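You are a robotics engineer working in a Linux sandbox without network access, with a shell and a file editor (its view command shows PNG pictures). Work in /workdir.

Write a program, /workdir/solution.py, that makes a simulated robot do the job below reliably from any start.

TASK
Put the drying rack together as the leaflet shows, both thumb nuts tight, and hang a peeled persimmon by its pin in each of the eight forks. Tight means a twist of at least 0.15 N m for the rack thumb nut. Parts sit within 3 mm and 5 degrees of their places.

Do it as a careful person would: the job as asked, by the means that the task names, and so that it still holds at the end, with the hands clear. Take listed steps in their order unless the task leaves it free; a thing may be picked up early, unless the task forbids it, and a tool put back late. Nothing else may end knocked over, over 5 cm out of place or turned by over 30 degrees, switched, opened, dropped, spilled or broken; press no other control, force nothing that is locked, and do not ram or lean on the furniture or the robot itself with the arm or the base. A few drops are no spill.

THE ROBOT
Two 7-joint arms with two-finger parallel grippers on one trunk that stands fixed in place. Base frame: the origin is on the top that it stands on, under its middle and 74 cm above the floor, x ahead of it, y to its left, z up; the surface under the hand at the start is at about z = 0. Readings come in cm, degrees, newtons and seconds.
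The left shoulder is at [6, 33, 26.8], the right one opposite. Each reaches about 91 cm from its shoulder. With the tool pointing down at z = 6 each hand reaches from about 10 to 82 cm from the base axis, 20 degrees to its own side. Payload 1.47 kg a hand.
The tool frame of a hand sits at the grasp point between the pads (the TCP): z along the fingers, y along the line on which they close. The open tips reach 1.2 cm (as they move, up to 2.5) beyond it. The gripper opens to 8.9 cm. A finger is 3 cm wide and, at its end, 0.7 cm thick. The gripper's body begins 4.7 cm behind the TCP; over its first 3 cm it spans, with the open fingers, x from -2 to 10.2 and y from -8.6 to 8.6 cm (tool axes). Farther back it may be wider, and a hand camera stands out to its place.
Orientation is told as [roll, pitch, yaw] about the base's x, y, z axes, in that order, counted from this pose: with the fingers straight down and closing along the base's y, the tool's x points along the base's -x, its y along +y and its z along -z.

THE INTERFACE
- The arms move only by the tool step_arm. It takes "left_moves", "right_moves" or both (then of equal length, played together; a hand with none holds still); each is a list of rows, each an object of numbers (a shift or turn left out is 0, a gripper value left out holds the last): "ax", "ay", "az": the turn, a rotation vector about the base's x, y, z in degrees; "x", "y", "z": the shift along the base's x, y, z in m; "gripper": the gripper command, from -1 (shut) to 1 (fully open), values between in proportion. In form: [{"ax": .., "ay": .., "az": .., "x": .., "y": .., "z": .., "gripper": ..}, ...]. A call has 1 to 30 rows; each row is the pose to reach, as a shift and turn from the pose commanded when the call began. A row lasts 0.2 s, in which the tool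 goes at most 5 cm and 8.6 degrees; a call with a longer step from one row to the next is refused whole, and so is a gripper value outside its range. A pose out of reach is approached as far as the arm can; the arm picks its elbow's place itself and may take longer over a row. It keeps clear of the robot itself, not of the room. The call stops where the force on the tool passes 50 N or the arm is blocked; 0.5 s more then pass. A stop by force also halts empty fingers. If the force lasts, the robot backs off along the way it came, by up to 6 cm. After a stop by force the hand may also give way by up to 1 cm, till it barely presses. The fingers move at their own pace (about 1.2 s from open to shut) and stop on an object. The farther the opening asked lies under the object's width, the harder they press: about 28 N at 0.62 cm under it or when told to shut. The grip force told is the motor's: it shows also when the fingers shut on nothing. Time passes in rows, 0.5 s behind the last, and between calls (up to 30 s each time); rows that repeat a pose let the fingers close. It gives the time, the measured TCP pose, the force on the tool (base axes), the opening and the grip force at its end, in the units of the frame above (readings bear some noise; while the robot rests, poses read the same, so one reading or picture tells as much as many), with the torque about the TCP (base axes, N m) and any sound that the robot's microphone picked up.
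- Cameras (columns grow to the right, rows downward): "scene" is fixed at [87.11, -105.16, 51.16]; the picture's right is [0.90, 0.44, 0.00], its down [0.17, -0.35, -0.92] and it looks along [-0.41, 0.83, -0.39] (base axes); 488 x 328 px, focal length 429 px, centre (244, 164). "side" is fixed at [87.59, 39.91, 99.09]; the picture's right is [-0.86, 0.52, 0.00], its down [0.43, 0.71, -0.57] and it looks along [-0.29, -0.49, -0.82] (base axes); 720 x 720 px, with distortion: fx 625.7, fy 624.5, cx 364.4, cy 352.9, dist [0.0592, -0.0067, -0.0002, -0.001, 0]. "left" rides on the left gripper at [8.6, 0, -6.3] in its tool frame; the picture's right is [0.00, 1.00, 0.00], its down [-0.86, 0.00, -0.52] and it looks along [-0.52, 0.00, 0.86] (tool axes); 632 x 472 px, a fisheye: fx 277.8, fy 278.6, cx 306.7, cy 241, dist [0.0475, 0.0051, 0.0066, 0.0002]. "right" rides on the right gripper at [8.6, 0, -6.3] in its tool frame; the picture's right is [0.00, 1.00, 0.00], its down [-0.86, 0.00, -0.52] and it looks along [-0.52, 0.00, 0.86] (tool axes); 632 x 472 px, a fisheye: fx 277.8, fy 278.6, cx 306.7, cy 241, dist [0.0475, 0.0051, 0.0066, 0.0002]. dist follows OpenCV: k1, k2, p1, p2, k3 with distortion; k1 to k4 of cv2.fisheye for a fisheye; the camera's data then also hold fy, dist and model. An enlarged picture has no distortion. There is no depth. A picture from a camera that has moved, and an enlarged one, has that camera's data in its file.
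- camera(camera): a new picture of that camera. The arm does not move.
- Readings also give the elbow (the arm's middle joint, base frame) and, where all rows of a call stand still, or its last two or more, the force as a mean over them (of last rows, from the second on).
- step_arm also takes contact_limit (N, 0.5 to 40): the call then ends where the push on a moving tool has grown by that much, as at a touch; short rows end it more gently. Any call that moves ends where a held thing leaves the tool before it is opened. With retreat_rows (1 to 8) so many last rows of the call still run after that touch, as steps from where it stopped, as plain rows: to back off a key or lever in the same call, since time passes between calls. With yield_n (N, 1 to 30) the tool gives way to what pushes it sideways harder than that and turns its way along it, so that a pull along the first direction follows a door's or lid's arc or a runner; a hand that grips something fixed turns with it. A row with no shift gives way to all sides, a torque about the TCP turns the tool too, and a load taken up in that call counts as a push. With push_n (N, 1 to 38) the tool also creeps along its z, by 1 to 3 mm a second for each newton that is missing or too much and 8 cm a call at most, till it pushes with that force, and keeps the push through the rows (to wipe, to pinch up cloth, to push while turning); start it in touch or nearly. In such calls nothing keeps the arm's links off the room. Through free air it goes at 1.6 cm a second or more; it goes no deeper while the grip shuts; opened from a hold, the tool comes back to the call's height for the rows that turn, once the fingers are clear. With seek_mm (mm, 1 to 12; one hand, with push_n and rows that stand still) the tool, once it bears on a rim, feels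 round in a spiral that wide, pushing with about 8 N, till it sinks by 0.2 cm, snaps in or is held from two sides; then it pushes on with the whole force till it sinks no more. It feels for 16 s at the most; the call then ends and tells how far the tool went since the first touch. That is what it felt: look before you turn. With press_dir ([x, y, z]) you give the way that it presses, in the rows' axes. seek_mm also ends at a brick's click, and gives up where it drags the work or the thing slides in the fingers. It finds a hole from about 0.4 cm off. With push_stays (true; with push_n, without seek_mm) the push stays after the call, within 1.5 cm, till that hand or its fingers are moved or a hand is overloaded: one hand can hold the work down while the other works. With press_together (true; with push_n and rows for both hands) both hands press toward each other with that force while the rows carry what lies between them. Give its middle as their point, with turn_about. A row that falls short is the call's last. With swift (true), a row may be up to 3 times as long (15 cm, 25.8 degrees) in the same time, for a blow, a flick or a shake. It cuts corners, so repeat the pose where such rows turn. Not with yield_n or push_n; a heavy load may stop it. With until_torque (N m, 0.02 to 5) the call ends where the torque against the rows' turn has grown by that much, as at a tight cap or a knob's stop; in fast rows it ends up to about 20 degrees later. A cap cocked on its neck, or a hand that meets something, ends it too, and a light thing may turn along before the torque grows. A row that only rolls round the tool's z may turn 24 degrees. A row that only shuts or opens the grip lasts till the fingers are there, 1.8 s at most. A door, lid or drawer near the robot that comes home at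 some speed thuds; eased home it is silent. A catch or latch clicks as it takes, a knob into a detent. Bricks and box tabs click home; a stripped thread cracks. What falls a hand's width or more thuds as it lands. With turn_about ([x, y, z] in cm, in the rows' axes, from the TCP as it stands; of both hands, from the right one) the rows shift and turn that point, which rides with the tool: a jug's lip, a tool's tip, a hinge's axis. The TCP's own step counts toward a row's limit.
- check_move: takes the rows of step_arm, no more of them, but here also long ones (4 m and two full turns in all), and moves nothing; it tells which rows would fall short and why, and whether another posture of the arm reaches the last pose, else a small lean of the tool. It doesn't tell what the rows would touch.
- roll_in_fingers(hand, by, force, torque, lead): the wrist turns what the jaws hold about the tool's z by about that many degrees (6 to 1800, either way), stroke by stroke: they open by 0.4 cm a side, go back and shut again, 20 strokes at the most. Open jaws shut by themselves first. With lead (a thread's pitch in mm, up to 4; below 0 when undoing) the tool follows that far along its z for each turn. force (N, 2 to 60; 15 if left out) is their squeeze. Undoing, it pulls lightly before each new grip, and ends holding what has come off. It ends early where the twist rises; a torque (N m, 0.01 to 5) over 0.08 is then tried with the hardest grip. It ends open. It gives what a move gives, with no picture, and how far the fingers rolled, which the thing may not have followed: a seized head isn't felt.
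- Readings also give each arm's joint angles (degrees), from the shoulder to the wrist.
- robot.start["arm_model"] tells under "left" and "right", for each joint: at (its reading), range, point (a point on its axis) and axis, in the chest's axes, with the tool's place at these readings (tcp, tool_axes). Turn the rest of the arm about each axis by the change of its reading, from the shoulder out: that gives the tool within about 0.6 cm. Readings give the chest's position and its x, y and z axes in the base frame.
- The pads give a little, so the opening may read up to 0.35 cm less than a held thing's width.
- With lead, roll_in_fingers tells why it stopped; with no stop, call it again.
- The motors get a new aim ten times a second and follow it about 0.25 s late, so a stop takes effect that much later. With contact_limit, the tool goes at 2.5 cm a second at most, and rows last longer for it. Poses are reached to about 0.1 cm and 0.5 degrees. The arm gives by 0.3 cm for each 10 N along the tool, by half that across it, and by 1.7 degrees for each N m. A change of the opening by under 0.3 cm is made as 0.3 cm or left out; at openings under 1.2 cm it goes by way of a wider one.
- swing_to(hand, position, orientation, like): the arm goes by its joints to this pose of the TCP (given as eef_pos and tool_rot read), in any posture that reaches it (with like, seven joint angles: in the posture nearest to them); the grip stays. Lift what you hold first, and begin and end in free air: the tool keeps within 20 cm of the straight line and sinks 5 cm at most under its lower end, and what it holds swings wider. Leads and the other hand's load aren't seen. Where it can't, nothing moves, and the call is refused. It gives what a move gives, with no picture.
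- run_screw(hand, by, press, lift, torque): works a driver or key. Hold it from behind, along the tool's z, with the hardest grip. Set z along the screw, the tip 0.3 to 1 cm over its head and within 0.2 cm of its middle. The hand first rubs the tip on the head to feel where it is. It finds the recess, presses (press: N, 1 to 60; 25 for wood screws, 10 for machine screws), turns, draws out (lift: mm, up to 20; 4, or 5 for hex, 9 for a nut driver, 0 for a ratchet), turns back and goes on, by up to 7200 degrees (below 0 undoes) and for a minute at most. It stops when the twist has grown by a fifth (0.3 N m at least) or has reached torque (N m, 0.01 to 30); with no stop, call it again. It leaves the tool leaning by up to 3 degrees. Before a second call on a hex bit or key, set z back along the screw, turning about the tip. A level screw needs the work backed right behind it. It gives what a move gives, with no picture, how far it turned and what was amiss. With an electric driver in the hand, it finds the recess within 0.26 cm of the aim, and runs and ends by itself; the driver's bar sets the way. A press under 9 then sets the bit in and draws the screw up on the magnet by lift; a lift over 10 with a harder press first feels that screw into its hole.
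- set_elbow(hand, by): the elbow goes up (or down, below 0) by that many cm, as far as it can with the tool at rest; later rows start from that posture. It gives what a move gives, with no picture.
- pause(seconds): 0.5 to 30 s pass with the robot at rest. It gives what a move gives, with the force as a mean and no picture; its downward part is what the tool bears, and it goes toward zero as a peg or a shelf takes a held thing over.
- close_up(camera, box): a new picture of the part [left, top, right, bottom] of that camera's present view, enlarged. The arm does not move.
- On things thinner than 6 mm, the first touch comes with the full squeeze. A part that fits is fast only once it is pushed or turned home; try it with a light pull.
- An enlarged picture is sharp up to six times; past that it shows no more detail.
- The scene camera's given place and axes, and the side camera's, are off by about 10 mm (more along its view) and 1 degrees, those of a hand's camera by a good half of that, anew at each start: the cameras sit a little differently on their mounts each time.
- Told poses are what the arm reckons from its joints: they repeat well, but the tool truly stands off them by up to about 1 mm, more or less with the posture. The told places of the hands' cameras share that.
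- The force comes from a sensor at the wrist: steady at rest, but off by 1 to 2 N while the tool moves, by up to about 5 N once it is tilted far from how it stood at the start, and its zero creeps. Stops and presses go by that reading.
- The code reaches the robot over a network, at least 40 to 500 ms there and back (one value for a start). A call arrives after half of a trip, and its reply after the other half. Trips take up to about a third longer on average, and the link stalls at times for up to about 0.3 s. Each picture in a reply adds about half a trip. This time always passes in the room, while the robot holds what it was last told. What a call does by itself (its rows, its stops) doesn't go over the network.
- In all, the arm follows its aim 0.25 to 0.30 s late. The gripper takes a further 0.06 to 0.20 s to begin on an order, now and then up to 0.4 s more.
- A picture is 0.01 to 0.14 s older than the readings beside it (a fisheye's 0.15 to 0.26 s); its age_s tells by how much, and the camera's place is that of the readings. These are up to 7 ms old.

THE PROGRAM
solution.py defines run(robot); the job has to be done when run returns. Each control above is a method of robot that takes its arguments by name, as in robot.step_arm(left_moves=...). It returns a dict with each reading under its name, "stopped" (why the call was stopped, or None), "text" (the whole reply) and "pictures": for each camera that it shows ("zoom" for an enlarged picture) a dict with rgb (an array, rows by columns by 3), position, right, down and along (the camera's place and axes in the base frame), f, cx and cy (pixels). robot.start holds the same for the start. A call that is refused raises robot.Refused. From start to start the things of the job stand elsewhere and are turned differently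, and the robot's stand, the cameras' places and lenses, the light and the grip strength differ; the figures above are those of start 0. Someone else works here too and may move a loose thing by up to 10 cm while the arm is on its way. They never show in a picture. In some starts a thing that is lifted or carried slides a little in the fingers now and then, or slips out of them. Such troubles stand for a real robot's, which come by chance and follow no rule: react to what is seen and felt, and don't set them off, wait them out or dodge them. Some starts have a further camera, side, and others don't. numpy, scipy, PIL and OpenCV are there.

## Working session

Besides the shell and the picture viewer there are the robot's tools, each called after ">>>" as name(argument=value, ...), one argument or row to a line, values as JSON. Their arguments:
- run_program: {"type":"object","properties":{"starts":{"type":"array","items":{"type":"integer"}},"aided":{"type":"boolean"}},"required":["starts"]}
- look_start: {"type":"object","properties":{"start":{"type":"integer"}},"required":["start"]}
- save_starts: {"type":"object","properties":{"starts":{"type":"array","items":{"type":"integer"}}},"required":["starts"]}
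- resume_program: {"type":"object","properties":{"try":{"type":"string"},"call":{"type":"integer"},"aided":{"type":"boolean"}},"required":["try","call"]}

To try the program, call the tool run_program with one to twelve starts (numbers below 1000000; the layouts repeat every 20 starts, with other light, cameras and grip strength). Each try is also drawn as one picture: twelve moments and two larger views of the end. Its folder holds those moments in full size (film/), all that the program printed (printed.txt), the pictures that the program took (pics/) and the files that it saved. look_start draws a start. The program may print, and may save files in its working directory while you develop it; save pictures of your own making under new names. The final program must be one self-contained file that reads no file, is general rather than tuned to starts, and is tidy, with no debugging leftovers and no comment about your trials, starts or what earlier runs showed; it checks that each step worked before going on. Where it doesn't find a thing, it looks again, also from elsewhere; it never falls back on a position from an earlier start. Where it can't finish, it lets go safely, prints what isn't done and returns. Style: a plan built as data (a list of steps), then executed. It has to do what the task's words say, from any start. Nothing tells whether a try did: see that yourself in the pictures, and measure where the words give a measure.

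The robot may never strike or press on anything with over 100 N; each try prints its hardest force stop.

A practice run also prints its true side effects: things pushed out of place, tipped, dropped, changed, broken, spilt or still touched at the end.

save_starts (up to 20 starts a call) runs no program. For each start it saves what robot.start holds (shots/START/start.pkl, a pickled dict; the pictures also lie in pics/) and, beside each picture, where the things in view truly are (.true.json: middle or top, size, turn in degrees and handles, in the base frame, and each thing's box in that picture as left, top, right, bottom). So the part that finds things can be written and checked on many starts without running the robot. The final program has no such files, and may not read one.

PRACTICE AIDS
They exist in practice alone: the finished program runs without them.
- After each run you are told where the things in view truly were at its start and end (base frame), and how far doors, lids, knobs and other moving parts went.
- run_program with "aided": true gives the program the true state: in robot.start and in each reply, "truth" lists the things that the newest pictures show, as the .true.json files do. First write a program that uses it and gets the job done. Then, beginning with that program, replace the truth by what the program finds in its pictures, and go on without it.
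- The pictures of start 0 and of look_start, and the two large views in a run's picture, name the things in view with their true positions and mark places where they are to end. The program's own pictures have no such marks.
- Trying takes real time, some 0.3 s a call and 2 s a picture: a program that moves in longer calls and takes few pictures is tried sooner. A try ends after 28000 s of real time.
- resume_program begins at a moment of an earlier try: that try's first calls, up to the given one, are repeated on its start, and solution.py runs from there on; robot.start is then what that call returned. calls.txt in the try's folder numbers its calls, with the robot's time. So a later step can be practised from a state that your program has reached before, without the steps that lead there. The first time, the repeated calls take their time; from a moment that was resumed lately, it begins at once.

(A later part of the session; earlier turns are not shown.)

View /tmp/v/a.png

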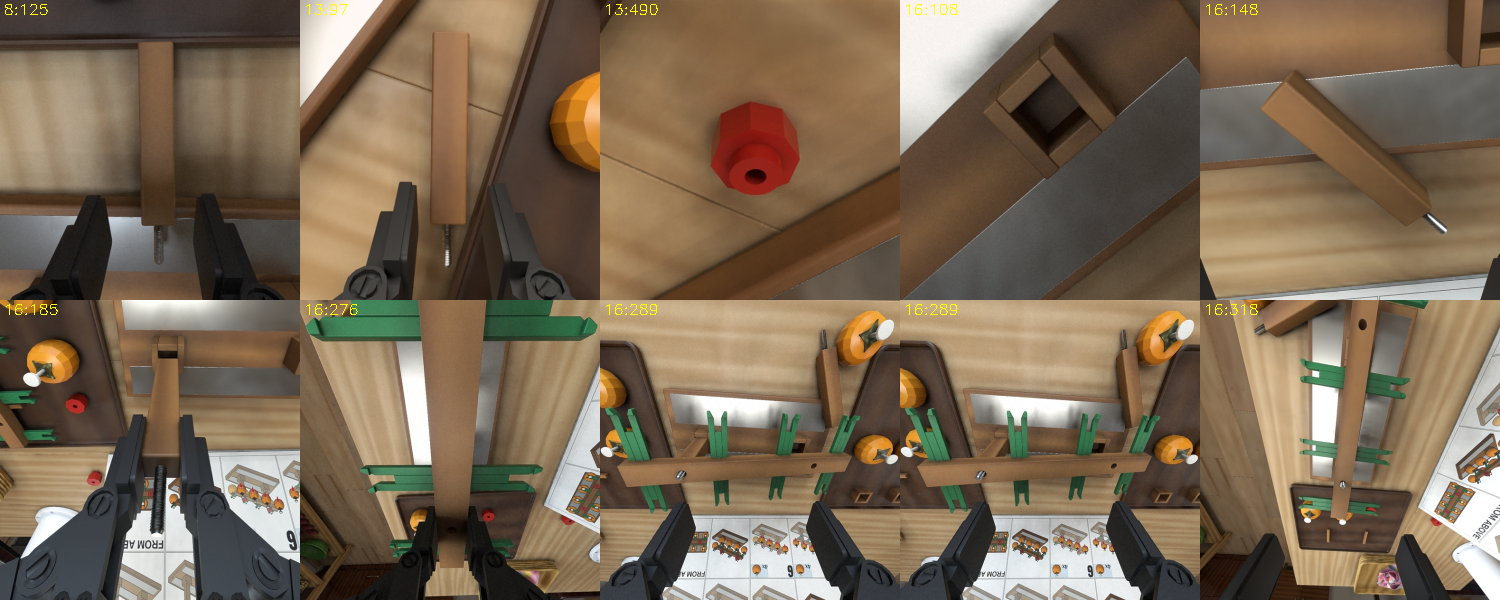

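```bash
cd /workdir; ls; wc -l src/*.py; cat src/70_job.py
```

```text
__pycache__
dev
pics
runs
shots
solution.py
src
start0
    19 src/00_head.py
    95 src/10_geometry.py
   122 src/20_shapes.py
    95 src/25_parts.py
   271 src/30_views.py
   133 src/35_overhead.py
   145 src/37_kinds.py
    85 src/38_recognise.py
   253 src/40_arms.py
   195 src/50_scene.py
   243 src/60_planning.py
   500 src/70_job.py
    61 src/80_plan.py
  2217 total
# ------------------------------------------------------------------ the work

PECKS = sorted((0.11 * vec(i, j, 0) for i in range(-3, 4) for j in range(-3, 4)), key=norm)[:37]
TIGHT_TWIST, HEAD_OVER_FORK = 0.26, 0.95


class Job:
    """The two arms, what they know of the scene, and what they can do in it."""

    def __init__(self, robot, places):
        self.link = Link(robot)
        self.arms = [Arm(self.link, name) for name in ("right", "left")]
        self.scene = Scene(places)
        self.hold = None
        self.outlook = 0

    # -- moving and looking

    def switch_to(self, arm):
        """Makes it the working arm, with the other one out of its way."""
        if arm is not self.arm:
            self.park(self.arm)
            self.arm = arm

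    def travel(self, arm, goal):
        self.switch_to(arm)
        arm.follow(way_to(self.scene, arm, goal, self.hold) if self.scene.mapped else arm.route(arm.aim, goal))

    def park(self, arm):
        self.arm = arm
        spot = vec(43.0, 46.0 * arm.side, 35.0)
        if norm(arm.aim.p - spot) > 1.0:
            self.travel(arm, arm.posed(spot))
            if abs(arm.read("joint angles")[2]) > 25.0:
                arm.unfold(spot)

    def sweep(self, arm):
        """Wide pictures of the arm's half of the table; each outlook takes them from other places."""
        x, yaw, ys = ((56.0, 180.0, (50.0, 28.0, 6.0)), (46.0, 180.0 + 50.0 * arm.side, (40.0, 18.0, -4.0)),
                      (50.0, 180.0 - 70.0 * arm.side, (36.0, 16.0, 0.0)))[self.outlook % 3]
        views = []
        for y in ys:
            self.travel(arm, Pose(arm.within_reach([x, y * arm.side, 32.0]), tool_axes(yaw)))
            views.append(arm.wide_view())
        return views

    def survey(self):
        views = [view for arm in sorted(self.arms, key=lambda arm: arm is not self.arm) for view in self.sweep(arm)]
        self.scene.follow_base(views)
        self.scene.find_furniture(views)
        self.scene.find_loose(views)

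    def calibrate(self, arm):
        """Finds how the hand's camera sits on its mount, from pictures of the base."""
        views = []
        for twist, offset in ((0, (0, 0, 26)), (-115, (0, 0, 21)), (-55, (-3, 5, 27)), (55, (0, 0, 20)), (115, (-3, -5, 25))):
            self.travel(arm, arm.posed(arm.within_reach(self.scene.base.p + offset), twist))
            views.append(arm.close_view(self.scene.base.at(BASE.points), 1.5))
        arm.lens.offset = Pose()
        self.scene.base, shown = calibrate(arm.lens, views, self.scene.base)
        if min(shown) < 0.45:
            raise Trouble(f"the {arm.name} camera's pictures of the base don't agree")

    def unfold_arms(self):
        for arm in self.arms:
            x, y, _ = arm.aim.p
            arm.slide(vec(max(x, 36.0), y, 36.0))
            arm.slide(vec(43.0, 35.0 * arm.side, 36.0))
        for arm in self.arms:
            arm.unfold(vec(43.0, 46.0 * arm.side, 35.0))
            arm.grip(FULL_OPENING)

    def map_table(self):
        scene = self.scene
        views = [view for arm in self.arms for view in self.sweep(arm)]
        scene.find_base(views)
        for arm in reversed(self.arms):
            self.calibrate(arm)
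        scene.find_furniture(views)
        scene.find_loose(views)
        scene.holders = [thing.pose for thing in scene.loose if thing.kind is POSTS and thing.pose.tilt < 30.0]
        scene.bearers = next((thing.pose for thing in scene.loose if thing.kind is RAILS), None)
        if not scene.bearers:
            raise Trouble("the rail isn't to be seen")
        scene.first_views = views

    def count_parts(self):
        if missing := self.scene.missing():
            raise Trouble(f"not every {', '.join(missing)} is to be seen")

    def look_at(self, arm, shape, pose, but=None, border=1.0):
        """An enlarged picture of a thing, with what hides parts of it."""
        view = arm.close_view(pose.at(shape.points), border).behind(self.scene.screens(pose.p, but))
        view.screens = [(other, at) for other, at in view.screens if not (other is shape is BASE)]
        return view

    # -- taking a part

    def choose(self, place):
        """The part for this place: one that has fallen, else one that leaves the places after it well served."""
        scene = self.scene
        things = [thing for thing in scene.loose if thing.kind is place.kind]
        if not things:
            raise Trouble(f"no loose {place.kind.name} is to be seen")
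        for thing in things:
            if thing.shown > 0.4 and (thing.pose.tilt > 20.0 or thing.pose.p[2] > TRAY_RIM):
                return thing
        later = scene.places[scene.places.index(place):]
        waiting = [other for other in later if other.kind is place.kind and not other.seen][:len(things)]
        costs = [[min(effort(scene, arm, thing, other) for arm in self.arms) for thing in things] for other in waiting]
        return things[linear_sum_assignment(costs)[1][0]]

    def inspect(self, arm, thing):
        """Finds from near how the thing lies, from three sides unless it plainly stands. Gives the pictures."""
        kind, views = thing.kind, []
        arm.grip(FULL_OPENING)
        for border in (2.0, 3.0, 3.0):
            self.travel(arm, vantage(self.scene, arm, kind.shape, thing.pose, thing, 8.0, views))
            views.append(self.look_at(arm, kind.shape, thing.pose, thing, border))
            pose, shown = locate(kind.shape, [thing.pose, *thing.guesses], views, RESTING)
            if pose.tilt < 3.5 and shown > 0.55 and (kind is not NUTS or len(views) > 1):
                break
        else:
            pose, shown = max((pose, shown), recognise(thing, views, self.scene.floor(thing.middle)), key=lambda pair: pair[1])
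        if shown < 0.42 or not self.scene.allows(thing, pose):
            self.scene.mistaken.append((kind, thing.middle))
            raise Trouble(f"the {kind.name} isn't where it was seen")
        thing.pose = Pose(pose.p, spin(heading(pose.R[:, 2])) @ turn([0, pose.tilt, 0])) if kind is FRUITS else pose
        return views

    def take(self, grasp, views):
        arm, thing, grip, kind = grasp.arm, grasp.thing, grasp.grip, grasp.thing.kind
        arm.grip(grasp.opening)
        self.travel(arm, backed(grasp.tool, grasp.standoff))
        near = self.look_at(arm, kind.shape, thing.pose, thing)
        thing.pose = self.settled(thing, [*views, near])
        if support(kind.shape, thing.pose, [near]) < 0.3:
            raise Trouble(f"the {kind.name} has moved")
        arm.go(backed(grasp.tool, grasp.standoff))
        self.scene.missed.append(grasp.tool)
        if arm.feel(grasp.tool.p - arm.aim.p, 4.0, 0.4):
            short = norm(arm.aim.p - grasp.tool.p)
            arm.go(backed(arm.aim, 0.2) if short < 0.2 else backed(grasp.tool, grasp.standoff), stride=1.0)
            if short >= 0.2:
                raise Trouble(f"the fingers met something at the {kind.name}")
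        arm.grip(max(0.0, grip.width - kind.pinch))
        self.scene.loose.remove(thing)
        held = arm.pose.inverse() @ thing.pose
        self.hold = Hold(arm, kind, grip, held.shifted([0.0, -held.at(grip.tips.p)[1], 0.0]))
        if not self.still_held():
            self.hold = None
            arm.grip(grasp.opening)
            arm.go(backed(grasp.tool, grasp.standoff), stride=1.0)
            raise Trouble(f"the fingers didn't close on the {kind.name}")
        self.scene.missed.pop()
        arm.go(arm.aim.shifted(2.0 * UP), stride=1.0)
        if grip.handle.swings and thing.pose.tilt > 20.0:
            arm.go(backed(arm.aim, 3.5), stride=0.5)
            self.look_in_hand()

    def settled(self, thing, views):
        """The thing's pose from several views; one that all but stands upright on its floor is taken to."""
        shape = thing.kind.shape
        pose = fit(shape, thing.pose, views, leeway(0.4, 4.0), (0.4, 0.25, 0.15))
        if pose.tilt < 3.5:
            floor = self.scene.floor(pose.p)
            prior = level(*pose.p[:2], floor if abs(pose.p[2] - floor) < 0.25 else pose.p[2], pose.yaw)
            pose = fit(shape, pose, views, ON_TABLE, (0.2, 0.12), prior)
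        return pose

    def still_held(self):
        arm = self.hold.arm
        return arm.squeeze > 2.0 and abs(arm.opening - self.hold.grip.width) < 0.35

    def check_hold(self):
        if not self.still_held():
            raise Trouble(f"the {self.hold.kind.name} isn't in the fingers")

    def look_in_hand(self):
        """Measures how the part sits in the fingers: it may have slid along them, and swung about their line."""
        self.check_hold()
        hold, shape = self.hold, self.hold.kind.shape
        pose, axes = hold.now, hold.arm.pose.R
        pivot = pose.at(hold.grip.pivot)
        sag = between(pose.R[:, 2], UP) @ axes[:, 1] if hold.grip.handle.swings else 0.0
        guesses = [Pose(pivot, turn(angle * axes[:, 1])) @ Pose(-pivot) @ pose for angle in np.linspace(0.0, sag, 1 + round(abs(sag) / 12))]
        view = hold.arm.close_view([guess.at(shape.points) for guess in guesses], 1.5)

        def refined(guess):
            swing = about(guess.p - pivot) @ np.r_[0, 0, 0, 1.5 * axes[:, 1]]
            return search(shape, guess, [view], [(np.r_[0.1 * axes[:, 2], 0, 0, 0], 15), (swing, 8)], 2.4)

        starts = [pose] + [found for found, _ in sorted(map(refined, guesses), key=lambda pair: -pair[1])[:3]]
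        fits = [fit(shape, start, [view], leeway((0.1, 0.05, 0.1), (0.7, 2.0, 0.7), axes, pivot - start.p)) for start in starts]
        shown = [support(shape, found, [view]) + 0.03 * (found is fits[0]) for found in fits]
        if max(shown) < 0.3:
            raise Trouble(f"the {hold.kind.name} doesn't show in the fingers as it should")
        hold.pose = hold.arm.pose.inverse() @ fits[np.argmax(shown)]

    def let_go(self, spare=1.6):
        """Opens the fingers and draws them back."""
        hold, self.hold = self.hold, None
        arm = hold.arm
        depth = tip_reach(hold.grip.width) - hold.pose.at(hold.kind.shape.cloud)[:, 2].min()
        arm.grip(hold.grip.width + spare)
        arm.go(backed(arm.aim, depth + 1.5), stride=1.0)

    def landing(self, arm, kind, held, start):
        """A pose at which the arm, from the start pose, can set down a part held that way, or None."""
        for pose in itertools.islice(landings(self.scene, arm, kind, held, start), 10):
            tool = pose @ held.inverse()
            if arm.could_go(start, start.shifted(6.0 * UP), tool.shifted(8.0 * UP), tool):
                return pose

    def put_aside(self):
        """Sets the part in hand on a free spot, standing if it can be."""
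        hold = self.hold
        pose = self.landing(hold.arm, hold.kind, hold.pose, hold.arm.aim)
        if not pose:
            raise Trouble(f"there is no spot for the {hold.kind.name}")
        self.travel(hold.arm, hold.tool(pose.shifted(2.5 * UP)))
        self.look_in_hand()
        if hold.grip.handle.swings and hold.now.tilt < pose.tilt:
            pose = Pose([*pose.p[:2], self.scene.floor(pose.p) - (hold.kind.shape.cloud @ hold.now.R[2]).min()], hold.now.R)
        hold.arm.go(hold.tool(pose.shifted(1.0 * UP)), stride=1.0)
        hold.arm.feel(-2.0 * UP, 2.5, 0.15)
        self.let_go()
        self.scene.loose.append(Thing(hold.kind, pose, [level(*pose.p[:2], self.scene.floor(pose.p))]))

    def direct_grasp(self, thing, place):
        """A grasp from above after which the arm can seat the thing in the place, or None."""
        if thing.kind is place.kind and thing.pose.tilt < (20.0 if thing.kind is FRUITS else 60.0):
            for arm in sorted(self.arms, key=lambda arm: effort(self.scene, arm, thing, place)):
                for grasp in grasps(self.scene, arm, thing, thing.kind.top_grips):
                    if seats(self.scene, arm, place, grasp.grip.tool(Pose()).inverse()):
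                        return grasp

    def odd_grasp(self, thing):
        """A grasp from any side after which the thing can be set down elsewhere, or None."""
        grips = list(odd_grips(thing, self.scene.floor(thing.middle)))
        options = [list(itertools.islice(grasps(self.scene, arm, thing, grips), 16)) for arm in self.arms]
        for grasp in (grasp for some in sorted(filter(None, options), key=lambda some: some[0].cost) for grasp in some):
            arm, held = grasp.arm, grasp.grip.tool(Pose()).inverse()
            self.switch_to(arm)
            if arm.could_go(backed(grasp.tool, grasp.standoff), grasp.tool):
                if grasp.grip.handle.swings or self.landing(arm, thing.kind, held, grasp.tool):
                    return grasp

    def fetch(self, place):
        """Takes a part for the place, after standing it up, handing it on or clearing round it where that has to be."""
        blocked = []
        for _ in range(10):
            thing = self.scene.neighbour(blocked[-1], blocked) if blocked else self.choose(place)
            if not thing:
                self.scene.mistaken.append((place.kind, blocked[0].middle))
                raise Trouble(f"there is no way to take the {place.kind.name} as it lies")
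            grasp = self.direct_grasp(thing, place)
            views = self.inspect(grasp.arm if grasp else min(self.arms, key=lambda arm: norm(arm.shoulder - thing.middle)), thing)
            if grasp := self.direct_grasp(thing, place):
                return self.take(grasp, views)
            blocked.append(thing)
            if grasp := self.odd_grasp(thing):
                self.take(grasp, views)
                self.put_aside()
                blocked.clear()
        raise Trouble(f"the {place.kind.name} doesn't come to lie well")

    # -- placing a part

    def present(self, place):
        """Brings a part to where it is put in from, and measures it there. Gives its seat in the base's frame."""
        if not any(seats(self.scene, arm, place, place.kind.top_grips[0].tool(Pose()).inverse()) for arm in self.arms):
            raise Trouble(f"neither hand gets at {place.name}")
        if not self.hold:
            self.fetch(place)
        hold = self.hold
        options = seats(self.scene, hold.arm, place, hold.pose)
        if not options:
            raise Trouble(f"the {hold.arm.name} hand doesn't reach {place.name}")
        self.travel(hold.arm, hold.arm.eased(hold.tool(self.scene.base @ options[0].shifted(place.approach)), 2.0 * place.lean))
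        self.look_in_hand()
        return options[0]

    def measure(self, shape, pose, points, stiffness, but=None):
        """The pose of a thing beyond the part in hand, from a picture of some of its points."""
        hold = self.hold
        screens = [(other, at) for other, at in self.scene.screens(pose.p, but) if other is not shape]
        view = hold.arm.close_view(pose.at(points)).behind(screens + [(hold.kind.shape, hold.now)])
        pose, shown = locate(shape, [pose], [view], stiffness, 0.6, 1.0, (0.25, 0.15, 0.1))
        if shown < 0.35:
            raise Trouble("the rack isn't where it was seen")
        return pose

    def touch(self, pose, above=0.35, below=0.9):
        """Lowers the part from over the pose till it touches. Gives the height that it got to."""
        arm, start = self.hold.arm, self.hold.tool(pose.shifted(above * UP))
        arm.go(arm.aim.shifted(max(0.0, start.p[2] - arm.aim.p[2]) * UP), start, stride=1.0)
        if arm.force[2] > 6.0:
            raise Trouble(f"the {self.hold.kind.name} bears on something where it should hang free")
        arm.feel(-(above + below) * UP, 3.0, 0.1)
        self.check_hold()
        return self.hold.now.p[2]

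    def feel_rim(self, pose, aside):
        """The pose at the height at which the part, held a little aside, meets the rim. If that is early, it has slid."""
        height = self.touch(pose.shifted(aside), 1.5, 0.8)
        if height > pose.p[2] + 0.3:
            self.arm.go(self.arm.aim.shifted(UP), stride=1.0)
            self.look_in_hand()
            height = self.touch(pose.shifted(aside), 1.5, 0.8)
        if height < pose.p[2] - 0.6:
            raise Trouble("the part meets nothing where it should")
        return pose.shifted((height - pose.p[2]) * UP)

    def peck(self, rim, sink, below=0.9):
        """Tries the part at spots round the rim pose; yields each at which it goes deeper by sink."""
        for offset in PECKS:
            spot = rim.shifted(self.hold.arm.aim.R @ offset * [1, 1, 0])
            if self.touch(spot, below=below) < rim.p[2] - sink:
                yield spot
        raise Trouble(f"the {self.hold.kind.name} doesn't go in")

    def press_down(self, height):
        """Presses lightly, giving way sideways. Gives whether the part got down to that height."""
        for _ in range(3):
            before = self.hold.now.p[2]
            self.hold.arm.step([STILL] * 15, push_n=6.0, yield_n=1.0)
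            self.check_hold()
            if before - self.hold.now.p[2] < 0.1 or self.hold.now.p[2] < height + 0.08:
                break
        return self.hold.now.p[2] < height + 0.2

    def leave(self, place, pose):
        place.seen = self.scene.base.inverse() @ pose
        self.let_go()

    def set_post(self, place):
        seat, scene = self.present(place), self.scene
        socket = place.seat + [[x, y, 1.5] for x in (-4, 4) for y in (-4, 4)]
        scene.base = self.measure(BASE, scene.base, socket, leeway((0.5, 0.5, 0.03), (0.1, 0.1, 0.7)))
        depth = SOCKET_TOP - BASE_TOP
        rim = self.feel_rim((scene.base @ seat).shifted(depth * UP), 0.7 * self.arm.aim.R[:, 1])
        for _ in self.peck(rim, 0.1):
            if self.press_down(rim.p[2] - depth):
                return self.leave(place, scene.base @ seat)
            if self.hold.now.p[2] < rim.p[2] - 0.8:
                raise Trouble("the post doesn't go all the way down")

    def lay_rail(self, place):
        """Tilts the rail a little, so that its holes find the studs one after the other."""
        seat, scene = self.present(place), self.scene
        scene.base = self.measure(BASE, scene.base, BASE.points, leeway((0.5, 0.5, 0.03), (0.1, 0.1, 1.5)))
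        flat, depth, dip = scene.base @ seat, POST_LENGTH - POST_WOOD, 0.3
        tilted = flat.nudged(np.r_[(depth + dip) * UP, flat.R[:, 1] * math.degrees(dip / POST_PITCH)])
        rim = self.feel_rim(tilted, 0.9 * flat.R[:, 0])
        first = next(self.peck(rim, dip, 2 * dip + 0.8))
        if self.hold.now.p[2] > rim.p[2] - 3 * dip:
            first = next(self.peck(first.shifted(-2 * dip * UP), dip, 0.8))
        self.arm.go(self.hold.tool(Pose([*first.p[:2], self.hold.now.p[2]], flat.R)))
        self.arm.feel(-depth * UP, 4.0, 0.2)
        if not self.press_down(rim.p[2] - dip - depth):
            raise Trouble("the rail doesn't go down on the posts")
        self.leave(place, flat)

    def rail_pose(self, points):
        """The mounted rail, measured past the part in hand about those of its points."""
        place, = self.scene.placed(RAILS)
        pose = self.scene.base @ place.seen
        stiffness = leeway((0.3, 0.3, 0.04), (1.0, 0.2, 1.0), pose.R)
        pose = self.measure(RAIL, pose, place.seen.local(points), stiffness, place)
        place.seen = self.scene.base.inverse() @ pose
        return pose

    def start_nut(self, place):
        seat, scene = self.present(place), self.scene
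        rail = self.rail_pose(place.seat + [[x, y, 0] for x in (-5, 5) for y in (-5, 5)])
        hole = min((rail.at([x, 0.0, RAIL_THICK]) for x in (-POST_PITCH, POST_PITCH)), key=lambda p: norm(p - scene.base.at(place.seat)))
        tip = Pose(hole + (POST_LENGTH - POST_WOOD - RAIL_THICK) * UP, (scene.base @ seat).R)
        rim = self.feel_rim(tip, 0.6 * self.arm.aim.R[:, 1])
        next(self.peck(rim, 0.3))
        self.leave(place, Pose(hole + NUT_RIDE * UP, tip.R))

    def stroke(self, arm, rate):
        """Turns the nut by half a turn, in small steps once it bears. Gives whether it got tight."""
        start, zero = arm.aim, arm.read("ft_torque")[2]
        if not arm.roll(180.0, rate, until_torque=0.08):
            return False
        while (left := wrap(arm.aim.yaw - start.yaw + 90.0) + 90.0) > 1.0:
            if abs(arm.read("ft_torque")[2] - zero) > TIGHT_TWIST:
                return True
            arm.roll(min(left, 2.5), 2.5)
        return False

    def tighten(self, place):
        """Puts a nut on the stud if there is none, and turns it down half a turn at a time."""
        self.mount(place, Job.start_nut)
        arm = self.arm
        grip = min(NUTS.top_grips[:8], key=lambda grip: abs(arm.twist(grip.tool(self.scene.base @ place.seen)) - 90.0))
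        home = grip.tool(self.scene.base @ place.seen)
        self.travel(arm, backed(home, 2.5))
        arm.grip(NUT_FLATS + 1.4)
        if arm.feel(home.p - arm.aim.p, 4.0, 0.4):
            raise Trouble("the fingers met something at the nut")
        for _ in range(20):
            arm.go(grip.tool(self.scene.base @ place.seen))
            arm.grip(0.0)
            if abs(arm.opening - NUT_FLATS) > 0.3:
                raise Trouble("the nut isn't between the fingers")
            start = arm.aim
            tight = self.stroke(arm, 22.5 if place.seen.p[2] > place.seat[2] + 1.5 * NUT_PITCH else 10.0)
            arm.grip(NUT_FLATS + 1.4)
            if tight:
                place.seen = Pose([*place.seen.p[:2], place.seat[2]], spin(arm.aim.yaw - start.yaw) @ place.seen.R)
                arm.go(backed(arm.aim, 3.0), stride=1.0)
                place.tight = True
                return self.confirm(place, arm)
            arm.roll(-180.0, 22.5)
            place.seen.p[2] = max(place.seat[2], place.seen.p[2] - NUT_PITCH / 2)
        raise Trouble("the nut doesn't get tight")

    def hang(self, place):
        """Slides the pin into the fork with its head over the fork's lips, and lowers it."""
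        seat, scene = self.present(place), self.scene
        rail = self.rail_pose([place.seat + [x, y, FRUIT_HEIGHT] for x in (-9, 9) for y in (-4, 2)])
        hold, arm = self.hold, self.arm
        forks = [rail.at([x, y, FORK_TOP]) for x in FORK_PLACES for y in (-FORK_SEAT, FORK_SEAT)]
        fork = min(forks, key=lambda p: norm((p - scene.base.at(place.seat))[:2]))
        outward = rail.R[:, 1] * np.sign(rail.local(fork)[1])
        hung = Pose(fork - (FRUIT_HEIGHT - HEAD_THICK) * UP, (scene.base @ seat).R)
        raised = hung.shifted(HEAD_OVER_FORK * rail.R[:, 2])
        outside, mouth = (arm.eased(hold.tool(raised.shifted(d * outward)), lean * place.lean) for d, lean in ((4.5, 2.0), (2.75, 1.0)))
        arm.go(outside, mouth, stride=0.7)
        arm.feel(-2.75 * outward, 2.5, 0.3)
        self.check_hold()
        if (hold.now.at(hold.grip.pivot) - fork) @ outward > 0.4:
            arm.go(mouth, outside, stride=1.0)
            raise Trouble("the pin doesn't slide into the fork")
        arm.feel(-HEAD_OVER_FORK * UP, 1.5, 0.1)
        self.leave(place, hung)

    def arm_for(self, place):
        """The working arm if it reaches over the place, else the other."""
        over = self.scene.base.at([*place.seat[:2], RAIL_SEAT + 10.0])
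        return max(self.arms, key=lambda arm: min(arm.spare_reach(arm.posed(over)), 0.8) + 0.01 * (arm is self.arm))

    def confirm(self, place, arm):
        """Looks whether the part sits in its place, and notes how."""
        scene, shape = self.scene, place.kind.shape
        for height in (7.0, 12.0):
            pose = scene.base @ place.seen
            arm.grip(FULL_OPENING)
            self.travel(arm, vantage(scene, arm, shape, pose, place, height))
            view = self.look_at(arm, shape, pose, place)
            found, shown = locate(shape, [pose], [view], leeway((0.3, 0.3, 0.04), (1.5, 1.5, 5.0)), 0.8)
            if shown > 0.35 and norm(found.p - pose.p) < 0.9:
                place.seen = scene.base.inverse() @ found
                return
            scene.follow_base([arm.wide_view()])
        place.seen, place.tight = None, False
        raise Trouble(f"the {place.kind.name} doesn't sit in {place.name}")

    def mount(self, place, put):
        if not place.seen:
            put(self, place)
        self.confirm(place, self.arm_for(place))

    # -- when something went wrong

    def back_off(self):
        """Raises the working hand, and opens it if it holds nothing."""
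        arm = self.arm
        if self.hold and not self.still_held():
            self.scene.note_fall(self.hold.kind, self.hold.now)
            self.hold = None
        if not self.hold and arm.opening < 3.0:
            arm.grip(arm.opening + 1.4)
        if arm.aim.p[2] < EMPTY_HAND_HEIGHT:
            arm.feel(-4.0 * arm.aim.R[:, 2], 8.0)

    def recover(self, failures):
        """Gets clear and looks round; a part in hand is tried twice before it is set down and taken anew."""
        self.back_off()
        self.outlook = failures // 2 if self.scene.mapped else failures
        if self.hold and failures % 2:
            self.scene.follow_base([self.arm.wide_view().behind([(self.hold.kind.shape, self.hold.now)])])
        elif self.scene.mapped:
            if self.hold:
                self.put_aside()
            self.survey()

    def retire(self):
        """Sets down what is in hand, and takes the hands out of the way."""
        if self.hold:
            self.back_off()
        if self.hold:
            self.put_aside()
        self.park(self.arm)
```

```bash
cd /workdir; cat src/60_planning.py src/80_plan.py
```

```text
# ------------------------------------------------------------------ planning

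EMPTY_HAND_HEIGHT = 23.0


@dataclass(eq=False)
class Grasp:
    """An arm's way to take a thing: the grip, the opening to come with, and how far off to start."""

    arm: Arm
    thing: Thing
    grip: Grip
    opening: float
    standoff: float
    cost: float

    @property
    def tool(self):
        return self.grip.tool(self.thing.pose)


@dataclass
class Hold:
    """A part in a hand: the grip it was taken with, and its pose in the tool frame."""

    arm: Arm
    kind: Kind
    grip: Grip
    pose: Pose

    def tool(self, pose):
        """The tool pose that brings the part to that pose."""
        return pose @ self.pose.inverse()

    @property
    def now(self):
        return self.arm.pose @ self.pose


def backed(pose, distance):
    return pose.shifted(-distance * pose.R[:, 2])


def clears_floor(pose, opening, floor):
    over = gaps(np.zeros((0, 3)), pose, hand_boxes(opening), floor)[1]
    return over[:2].min() > 0.1 and over[2:].min() > 0.5


def clearance(arm, pose, opening, cloud, floor=0.0):
    """How far the hand and forearm keep from the cloud; the finger ends, which are placed best, need less."""
    if not clears_floor(pose, opening, floor):
        return -1.0
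    beside, forearm = gaps(cloud, pose, hand_boxes(opening))[0], arm.forearm(pose)
    arm_gap = min(np.linalg.norm(cloud[::3, None] - forearm, axis=2).min(initial=99.0), forearm[:, 2].min()) - ARM_RADIUS
    return min(beside[:2].min() + 0.4, beside[2:].min(), arm_gap)


def strain(arm, pose):
    """A cost for poses near the ends of the arm's range, and for those that lean far."""
    lean = math.degrees(math.acos(min(1.0, -pose.R[2, 2])))
    return (abs(arm.twist(pose)) / TWIST_LIMIT) ** 2 + 0.1 * max(0.0, 5.0 - arm.spare_reach(pose)) + (lean / 55.0) ** 3


def attitudes(kind, held):
    """The ways of resting, with their costs, in which a part held that way can be set on a bare floor."""
    for landing, cost in kind.landings:
        for roll in range(0, 360, max(kind.period, 30)) if landing.tilt > 1.0 else [0]:
            rest = landing @ level(0, 0, 0, roll)
            tool = rest @ held.inverse()
            if tool.R[2, 2] < -0.45 and abs(tool.R[2, 1]) < 0.3 and clears_floor(tool.shifted(0.1 * UP), 4.5, 0.0):
                yield rest, cost


def odd_grips(thing, floor):
    """Grips from all sides on a part as it lies; those cost less with which it can be stood up."""
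    for handle in thing.kind.handles:
        across = thing.pose.R @ handle.across
        if abs(across[2]) > 0.75:
            continue
        for lean, side, shift, depth in itertools.product(range(-75, 76, 15), (1, -1), (0.0, -0.75, 0.75), handle.depths):
            along = turn(lean * across) @ unit(across[2] * across - UP)
            axes = np.stack([np.cross(side * across, along), side * across, along], 1)
            tips = Pose(thing.pose.at(handle.point) + axes @ [shift, 0.0, depth], axes)
            sunk = floor + 0.22 - tips.p[2] + 1.5 * abs(axes[2, 0]) + (handle.width / 2 + 1.3) * abs(across[2])
            if sunk < 0.2:
                grip = Grip(handle, thing.pose.inverse() @ tips.shifted(max(sunk, 0.0) * UP))
                rests = [0.0] if handle.swings else (cost for _, cost in attitudes(thing.kind, grip.tool(Pose()).inverse()))
                grip.cost = handle.cost + 0.5 * abs(shift) + handle.depths[0] - depth + 2.0 * abs(across[2]) + next(iter(rests), 8.0)
                yield grip


def grasps(scene, arm, thing, grips):
    """The grasps with which the arm can come at the thing freely, best first."""
    floor, own = scene.floor(thing.middle), thing.cloud
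    cloud = scene.cloud(thing, floor + 0.25)
    queue, order = [], itertools.count()
    for grip in grips:
        pose = grip.tool(thing.pose)
        if pose.R[2, 2] < -0.24 and arm.reaches(pose):
            misses = sum(norm(pose.p - other.p) < 1.5 and (np.abs(np.diag(pose.R.T @ other.R)) > 0.95).all() for other in scene.missed)
            standoff = 1.2 + max(0.0, tip_reach(grip.width) - pose.local(own)[:, 2].min())
            for spare, cost in ((2.0, 0.0), (1.0, 0.6)):
                grasp = Grasp(arm, thing, grip, grip.width + spare, standoff, cost + grip.cost + 1.5 * misses + strain(arm, pose))
                heapq.heappush(queue, (grasp.cost, next(order), grasp, False))

    def room(grasp):
        pose, least = grasp.tool, 1.5
        if not arm.reaches(backed(pose, grasp.standoff)) or gaps(own, pose, hand_boxes(grasp.grip.width + 0.5))[0].min() < 0.12:
            return 0.0
        for share, opening in ((0.0, grasp.opening), (0.0, grasp.grip.width), (0.5, grasp.opening), (1.0, grasp.opening)):
            if least > 0.55:
                least = min(least, clearance(arm, backed(pose, share * grasp.standoff), opening, cloud, floor))
        return least

    while queue:
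        _, _, grasp, checked = heapq.heappop(queue)
        if checked:
            yield grasp
        elif (free := room(grasp)) > 0.55:
            grasp.cost += 2.0 * (1.5 - free)
            heapq.heappush(queue, (grasp.cost, next(order), grasp, True))


def vantage(scene, arm, shape, pose, but, height, earlier=()):
    """A tool pose, that high over a thing or higher, with a free view of it from another side than the earlier views."""
    points = pose.at(shape.cloud[::5])
    middle, cloud, screens = points.mean(0), scene.cloud(None, 3.0), scene.screens(pose.p, but)
    options = []
    for rise, twist, aside in itertools.product((0.0, 4.0, 8.0, 14.0), range(-120, 121, 40), (0.0, 6.0, 12.0)):
        over = arm.posed([*middle[:2], points[:, 2].max() + height + rise], twist)
        tool = arm.posed(arm.within_reach(over.at([aside, 0.0, 0.0])), twist)
        sight = unit((tool @ arm.mount).p - middle)
        alike = sum(max(0.0, 1.0 - norm(between(sight, unit(view.eye.p - middle))) / 50.0) for view in earlier)
        options.append((0.1 * (rise + aside) + 0.3 * strain(arm, tool) + 3.0 * alike, tool))
    best = (np.inf, None)
    for cost, tool in sorted(options, key=lambda option: option[0]):
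        if cost < best[0] and clearance(arm, tool, FULL_OPENING, cloud) > 2.5:
            shown = arm.outlook(tool).behind(screens + [(hand_screen(FULL_OPENING), tool)]).clear(points).mean()
            best = min(best, (cost + 4.0 * (1.0 - shown), tool), key=lambda option: option[0])
    if best[1] is None:
        raise Trouble("there is no room to look from")
    return best[1]


def way_to(scene, arm, goal, hold=None):
    """Poses that lead out, up, across, down and in to the goal; a part is carried low, and not along the table's edge."""
    cloud = scene.cloud(None, 1.6)

    def room(pose, floor):
        hand = clearance(arm, pose, arm.opening, cloud) - 0.8
        return min([hand, *(gap.min() for gap in gaps(cloud, pose @ hold.pose, hold.kind.shape.boxes, floor))]) if hold else hand

    def drawn_out(pose):
        """The pose, or one behind it, from which a leaning hand rises past what hangs over it."""
        back = -pose.R[:, 2]
        shifts = [0.0 * back] + [d * way for d in (3, 6, 9, 12) for way in (back, unit(back * [1, 1, 0])) if back[2] < 0.95]
        return pose.shifted(max(shifts, key=lambda shift: min(0.6, *(
            room(pose.shifted(step), -9.0) for step in (shift / 2, *(shift + z * UP for z in range(0, 18, 3))))) - 0.01 * norm(shift)))

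    def raised(pose, z):
        high = arm.eased(Pose([*pose.p[:2], max(z, pose.p[2])], pose.R), 20.0)
        while arm.spare_reach(high) < 0.7:
            high = high.shifted(0.5 * unit((arm.shoulder - high.p) * [1, 1, 0]))
        return high

    start, end = drawn_out(arm.aim), drawn_out(goal)
    corners = [scene.base.at([21.0 * x, 13.0 * y, 0.0]) for x, y in ((1, 1), (1, -1), (-1, -1), (-1, 1))]
    detours = [[]] + ([[corners[(i + k * turn_) % 4] for k in range(count)] for i in range(4)
                       for count, turn_ in ((1, 1), (2, 1), (2, -1))] if hold else [])
    lowest = max(start.p[2], end.p[2]) if hold else max(min(start.p[2], end.p[2]), EMPTY_HAND_HEIGHT)
    brink = max((tray.at(TRAY.points)[:, 0].max() for tray in scene.trays), default=AREA[1]) - 4.0
    options = []
    for rise, detour in itertools.product(np.arange(0.0, 30.0, 1.5), detours):
        points = [start.p, *detour, end.p]
        length = sum(norm((b - a)[:2]) for a, b in zip(points, points[1:]))
        options.append((length + 12.0 * rise + 10.0 * sum(max(0.0, p[0] - brink) for p in detour), lowest + rise, detour))
    for _, z, detour in sorted(options, key=lambda option: option[0]):
        first, last = raised(start, z), raised(end, z)
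        across = arm.route(first, last, by=[arm.within_reach([*p[:2], z], 1.0) for p in detour])
        if all(arm.reaches(pose, 0.3) and room(pose, FRUIT_HEIGHT + TRAY_FLOOR) > 1.2 for pose in across[::-1]):
            return arm.way(arm.aim, start, first, stride=2.5) + across + arm.way(last, end, goal, stride=2.5)
    raise Trouble(f"there is no free way for the {arm.name} hand")


def free_spots(scene, taken):
    """Level spots between the trays and in them, each with a cost for lying far from an arm or near the table's edge."""
    outline = ConvexHull(np.vstack([pose.at(shape.cloud)[:, :2] for shape, pose in scene.solids() if shape in (TRAY, BASE)]))
    grid = np.array(list(itertools.product(np.arange(*AREA[:2], 1.5), np.arange(*AREA[2:], 1.5))))
    depth, room = -(grid @ outline.equations[:, :2].T + outline.equations[:, 2]).max(1), taken.query(grid)[0]
    spots = []
    for i in np.argsort(-room):
        if depth[i] > 2.0 and room[i] > 2.5 and all(norm(grid[i] - other[:2]) > 3.0 for other, _ in spots):
            far = max(norm(grid[i] - shoulder[:2]) for shoulder in SHOULDERS.values())
            spots.append((vec(*grid[i], scene.floor(vec(*grid[i], 0.0))), 0.2 * max(0.0, far - 66.0) + 0.3 * max(0.0, 7.0 - depth[i])))
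    return spots[:40]


def landings(scene, arm, kind, held, start):
    """Poses on free spots at which a part held that way can be set down, best first; the rail's is on its bearers.

    A leaning tool is best pointed away from the shoulder, and the top of a lying part toward it.
    """
    if kind is RAILS:
        yield from (pose for pose in (scene.bearers, scene.bearers @ level(0, 0, 0, 180)) if arm.reaches(pose @ held.inverse()))
    taken = cKDTree(np.vstack([scene.cloud(None, TRAY_FLOOR + 0.1), scene.bearers.at(RAIL.cloud)])[:, :2])
    options = []
    for (rest, rest_cost), (spot, spot_cost), yaw in itertools.product(attitudes(kind, held), free_spots(scene, taken), range(0, 360, 30)):
        pose = level(*spot, yaw) @ rest
        tool = pose @ held.inverse()
        if arm.reaches(tool, 2.0) and (room := taken.query(pose.at(kind.shape.cloud[::6])[:, :2])[0].min()) > 1.2:
            awkward = (2.0 * pose.R[:, 2] * (rest.tilt > 60.0) - tool.R[:, 2]) @ unit((spot - arm.shoulder) * [1, 1, 0])
            cost = rest_cost + spot_cost + strain(arm, tool) + awkward + 0.03 * norm(spot - start.p) - 0.4 * min(room, 5.0)
            options.append((cost, pose, tool))
    for _, pose, tool in sorted(options, key=lambda option: option[0]):
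        floor = scene.floor(pose.p)
        cloud = scene.cloud(None, floor + 0.25)
        if all(clearance(arm, backed(tool, d).shifted(0.15 * UP), 4.5, cloud, floor) > 1.0 for d in (0.0, 5.0)):
            yield pose


def seats(scene, arm, place, held):
    """The ways, in the base's frame, in which the arm can seat a part held that way, best first."""
    cloud, options = scene.cloud(None, 3.0), []
    for tool_yaw in place.kind.tool_yaws:
        yaw = Pose(R=tool_axes(tool_yaw) @ held.R).yaw
        seat = level(*place.seat, round(yaw / place.kind.period) * place.kind.period)
        halfway, outside = (scene.base @ seat.shifted(share * place.approach) @ held.inverse() for share in (0.5, 1.0))
        tool = arm.eased(outside, 2.0 * place.lean)
        if arm.reaches(tool) and arm.reaches(arm.eased(halfway, place.lean)) and clearance(arm, tool, 4.0, cloud) > 1.0:
            facing = tool.R[:, 0] @ scene.base.R @ unit(place.approach)
            options.append((strain(arm, tool) + 0.4 * facing, seat))
    return [seat for _, seat in sorted(options, key=lambda option: option[0])]


def effort(scene, arm, thing, place):
    """A cost for bringing the thing to the place with that arm."""
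    there = scene.base.at(place.seat + place.approach)
    lift = place.kind.top_grips[0].tool(Pose()).p
    at_thing, at_place = (arm.spare_reach(arm.posed(p + lift)) for p in (thing.pose.p + 5.0 * UP, there))
    return (norm((thing.middle - there)[:2]) + 4.0 * max(0.0, 6.0 - min(at_thing, at_place))
            + 1000.0 * (at_thing < 0.8) + 200.0 * (at_place < 0.8) + 100.0 * max(0.0, 0.25 - thing.merit) / 0.25)


# ------------------------------------------------------------------ the plan

@dataclass
class Step:
    """One step of the plan. The steps after a vital one can't be done without it."""

    text: str
    action: object
    arguments: tuple = ()
    vital: bool = True
    attempts: int = 14


def rack_places():
    ends = list(zip(("first", "second"), (-POST_PITCH, POST_PITCH)))
    hanging = RAIL_SEAT + FORK_TOP - (FRUIT_HEIGHT - HEAD_THICK)
    return ([Place(f"the {name} socket", POSTS, vec(x, 0, BASE_TOP), 4.6 * UP) for name, x in ends]
            + [Place("the posts", RAILS, vec(0, 0, RAIL_SEAT), 4.3 * UP)]
            + [Place(f"the {name} stud", NUTS, vec(x, 0, RAIL_SEAT + RAIL_THICK), 2.6 * UP) for name, x in ends]
            + [Place(f"fork {number}", FRUITS, vec(x, side * FORK_SEAT, hanging), vec(0, side * 5.5, 1.8), 8.0)
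               for number, (side, x) in enumerate(itertools.product((-1, 1), FORK_PLACES), 1)])


def make_plan(places):
    puts = {POSTS: Job.set_post, RAILS: Job.lay_rail, FRUITS: Job.hang}
    plan = [Step("unfolding the arms", Job.unfold_arms, attempts=3),
            Step("mapping the table", Job.map_table, attempts=4),
            Step("counting the parts", Job.count_parts, vital=False, attempts=3)]
    for place in places:
        if place.kind is NUTS:
            plan.append(Step(f"a tight thumb nut on {place.name}", Job.tighten, (place,)))
        else:
            plan.append(Step(f"a {place.kind.name} at {place.name}", Job.mount, (place, puts[place.kind]), place.kind is not FRUITS))
    return plan + [Step(f"a last look at {place.name}", Job.mount, (place, Job.hang), False, 4) for place in places if place.kind is FRUITS]


def carry_out(job, step):
    """Tries the step, and again after each trouble. Gives whether it worked."""
    for failures in range(step.attempts):
        try:
            if failures:
                job.recover(failures)
            step.action(job, *step.arguments)
            return True
        except Trouble as trouble:
            print(f"{step.text}: {trouble}")
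    return False


def run(robot):
    places = rack_places()
    job = Job(robot, places)
    for step in make_plan(places):
        if not carry_out(job, step) and step.vital:
            break
    carry_out(job, Step("clearing the hands", Job.retire, attempts=3))
    undone = [place for place in places if not (place.tight if place.kind is NUTS else place.seen)]
    for kind, group in itertools.groupby(undone, lambda place: place.kind):
        print(f"Not done: the {kind.name} at {', '.join(place.name for place in group)}.")
    if not undone:
        print("The rack is built and all eight persimmons hang in it.")
```

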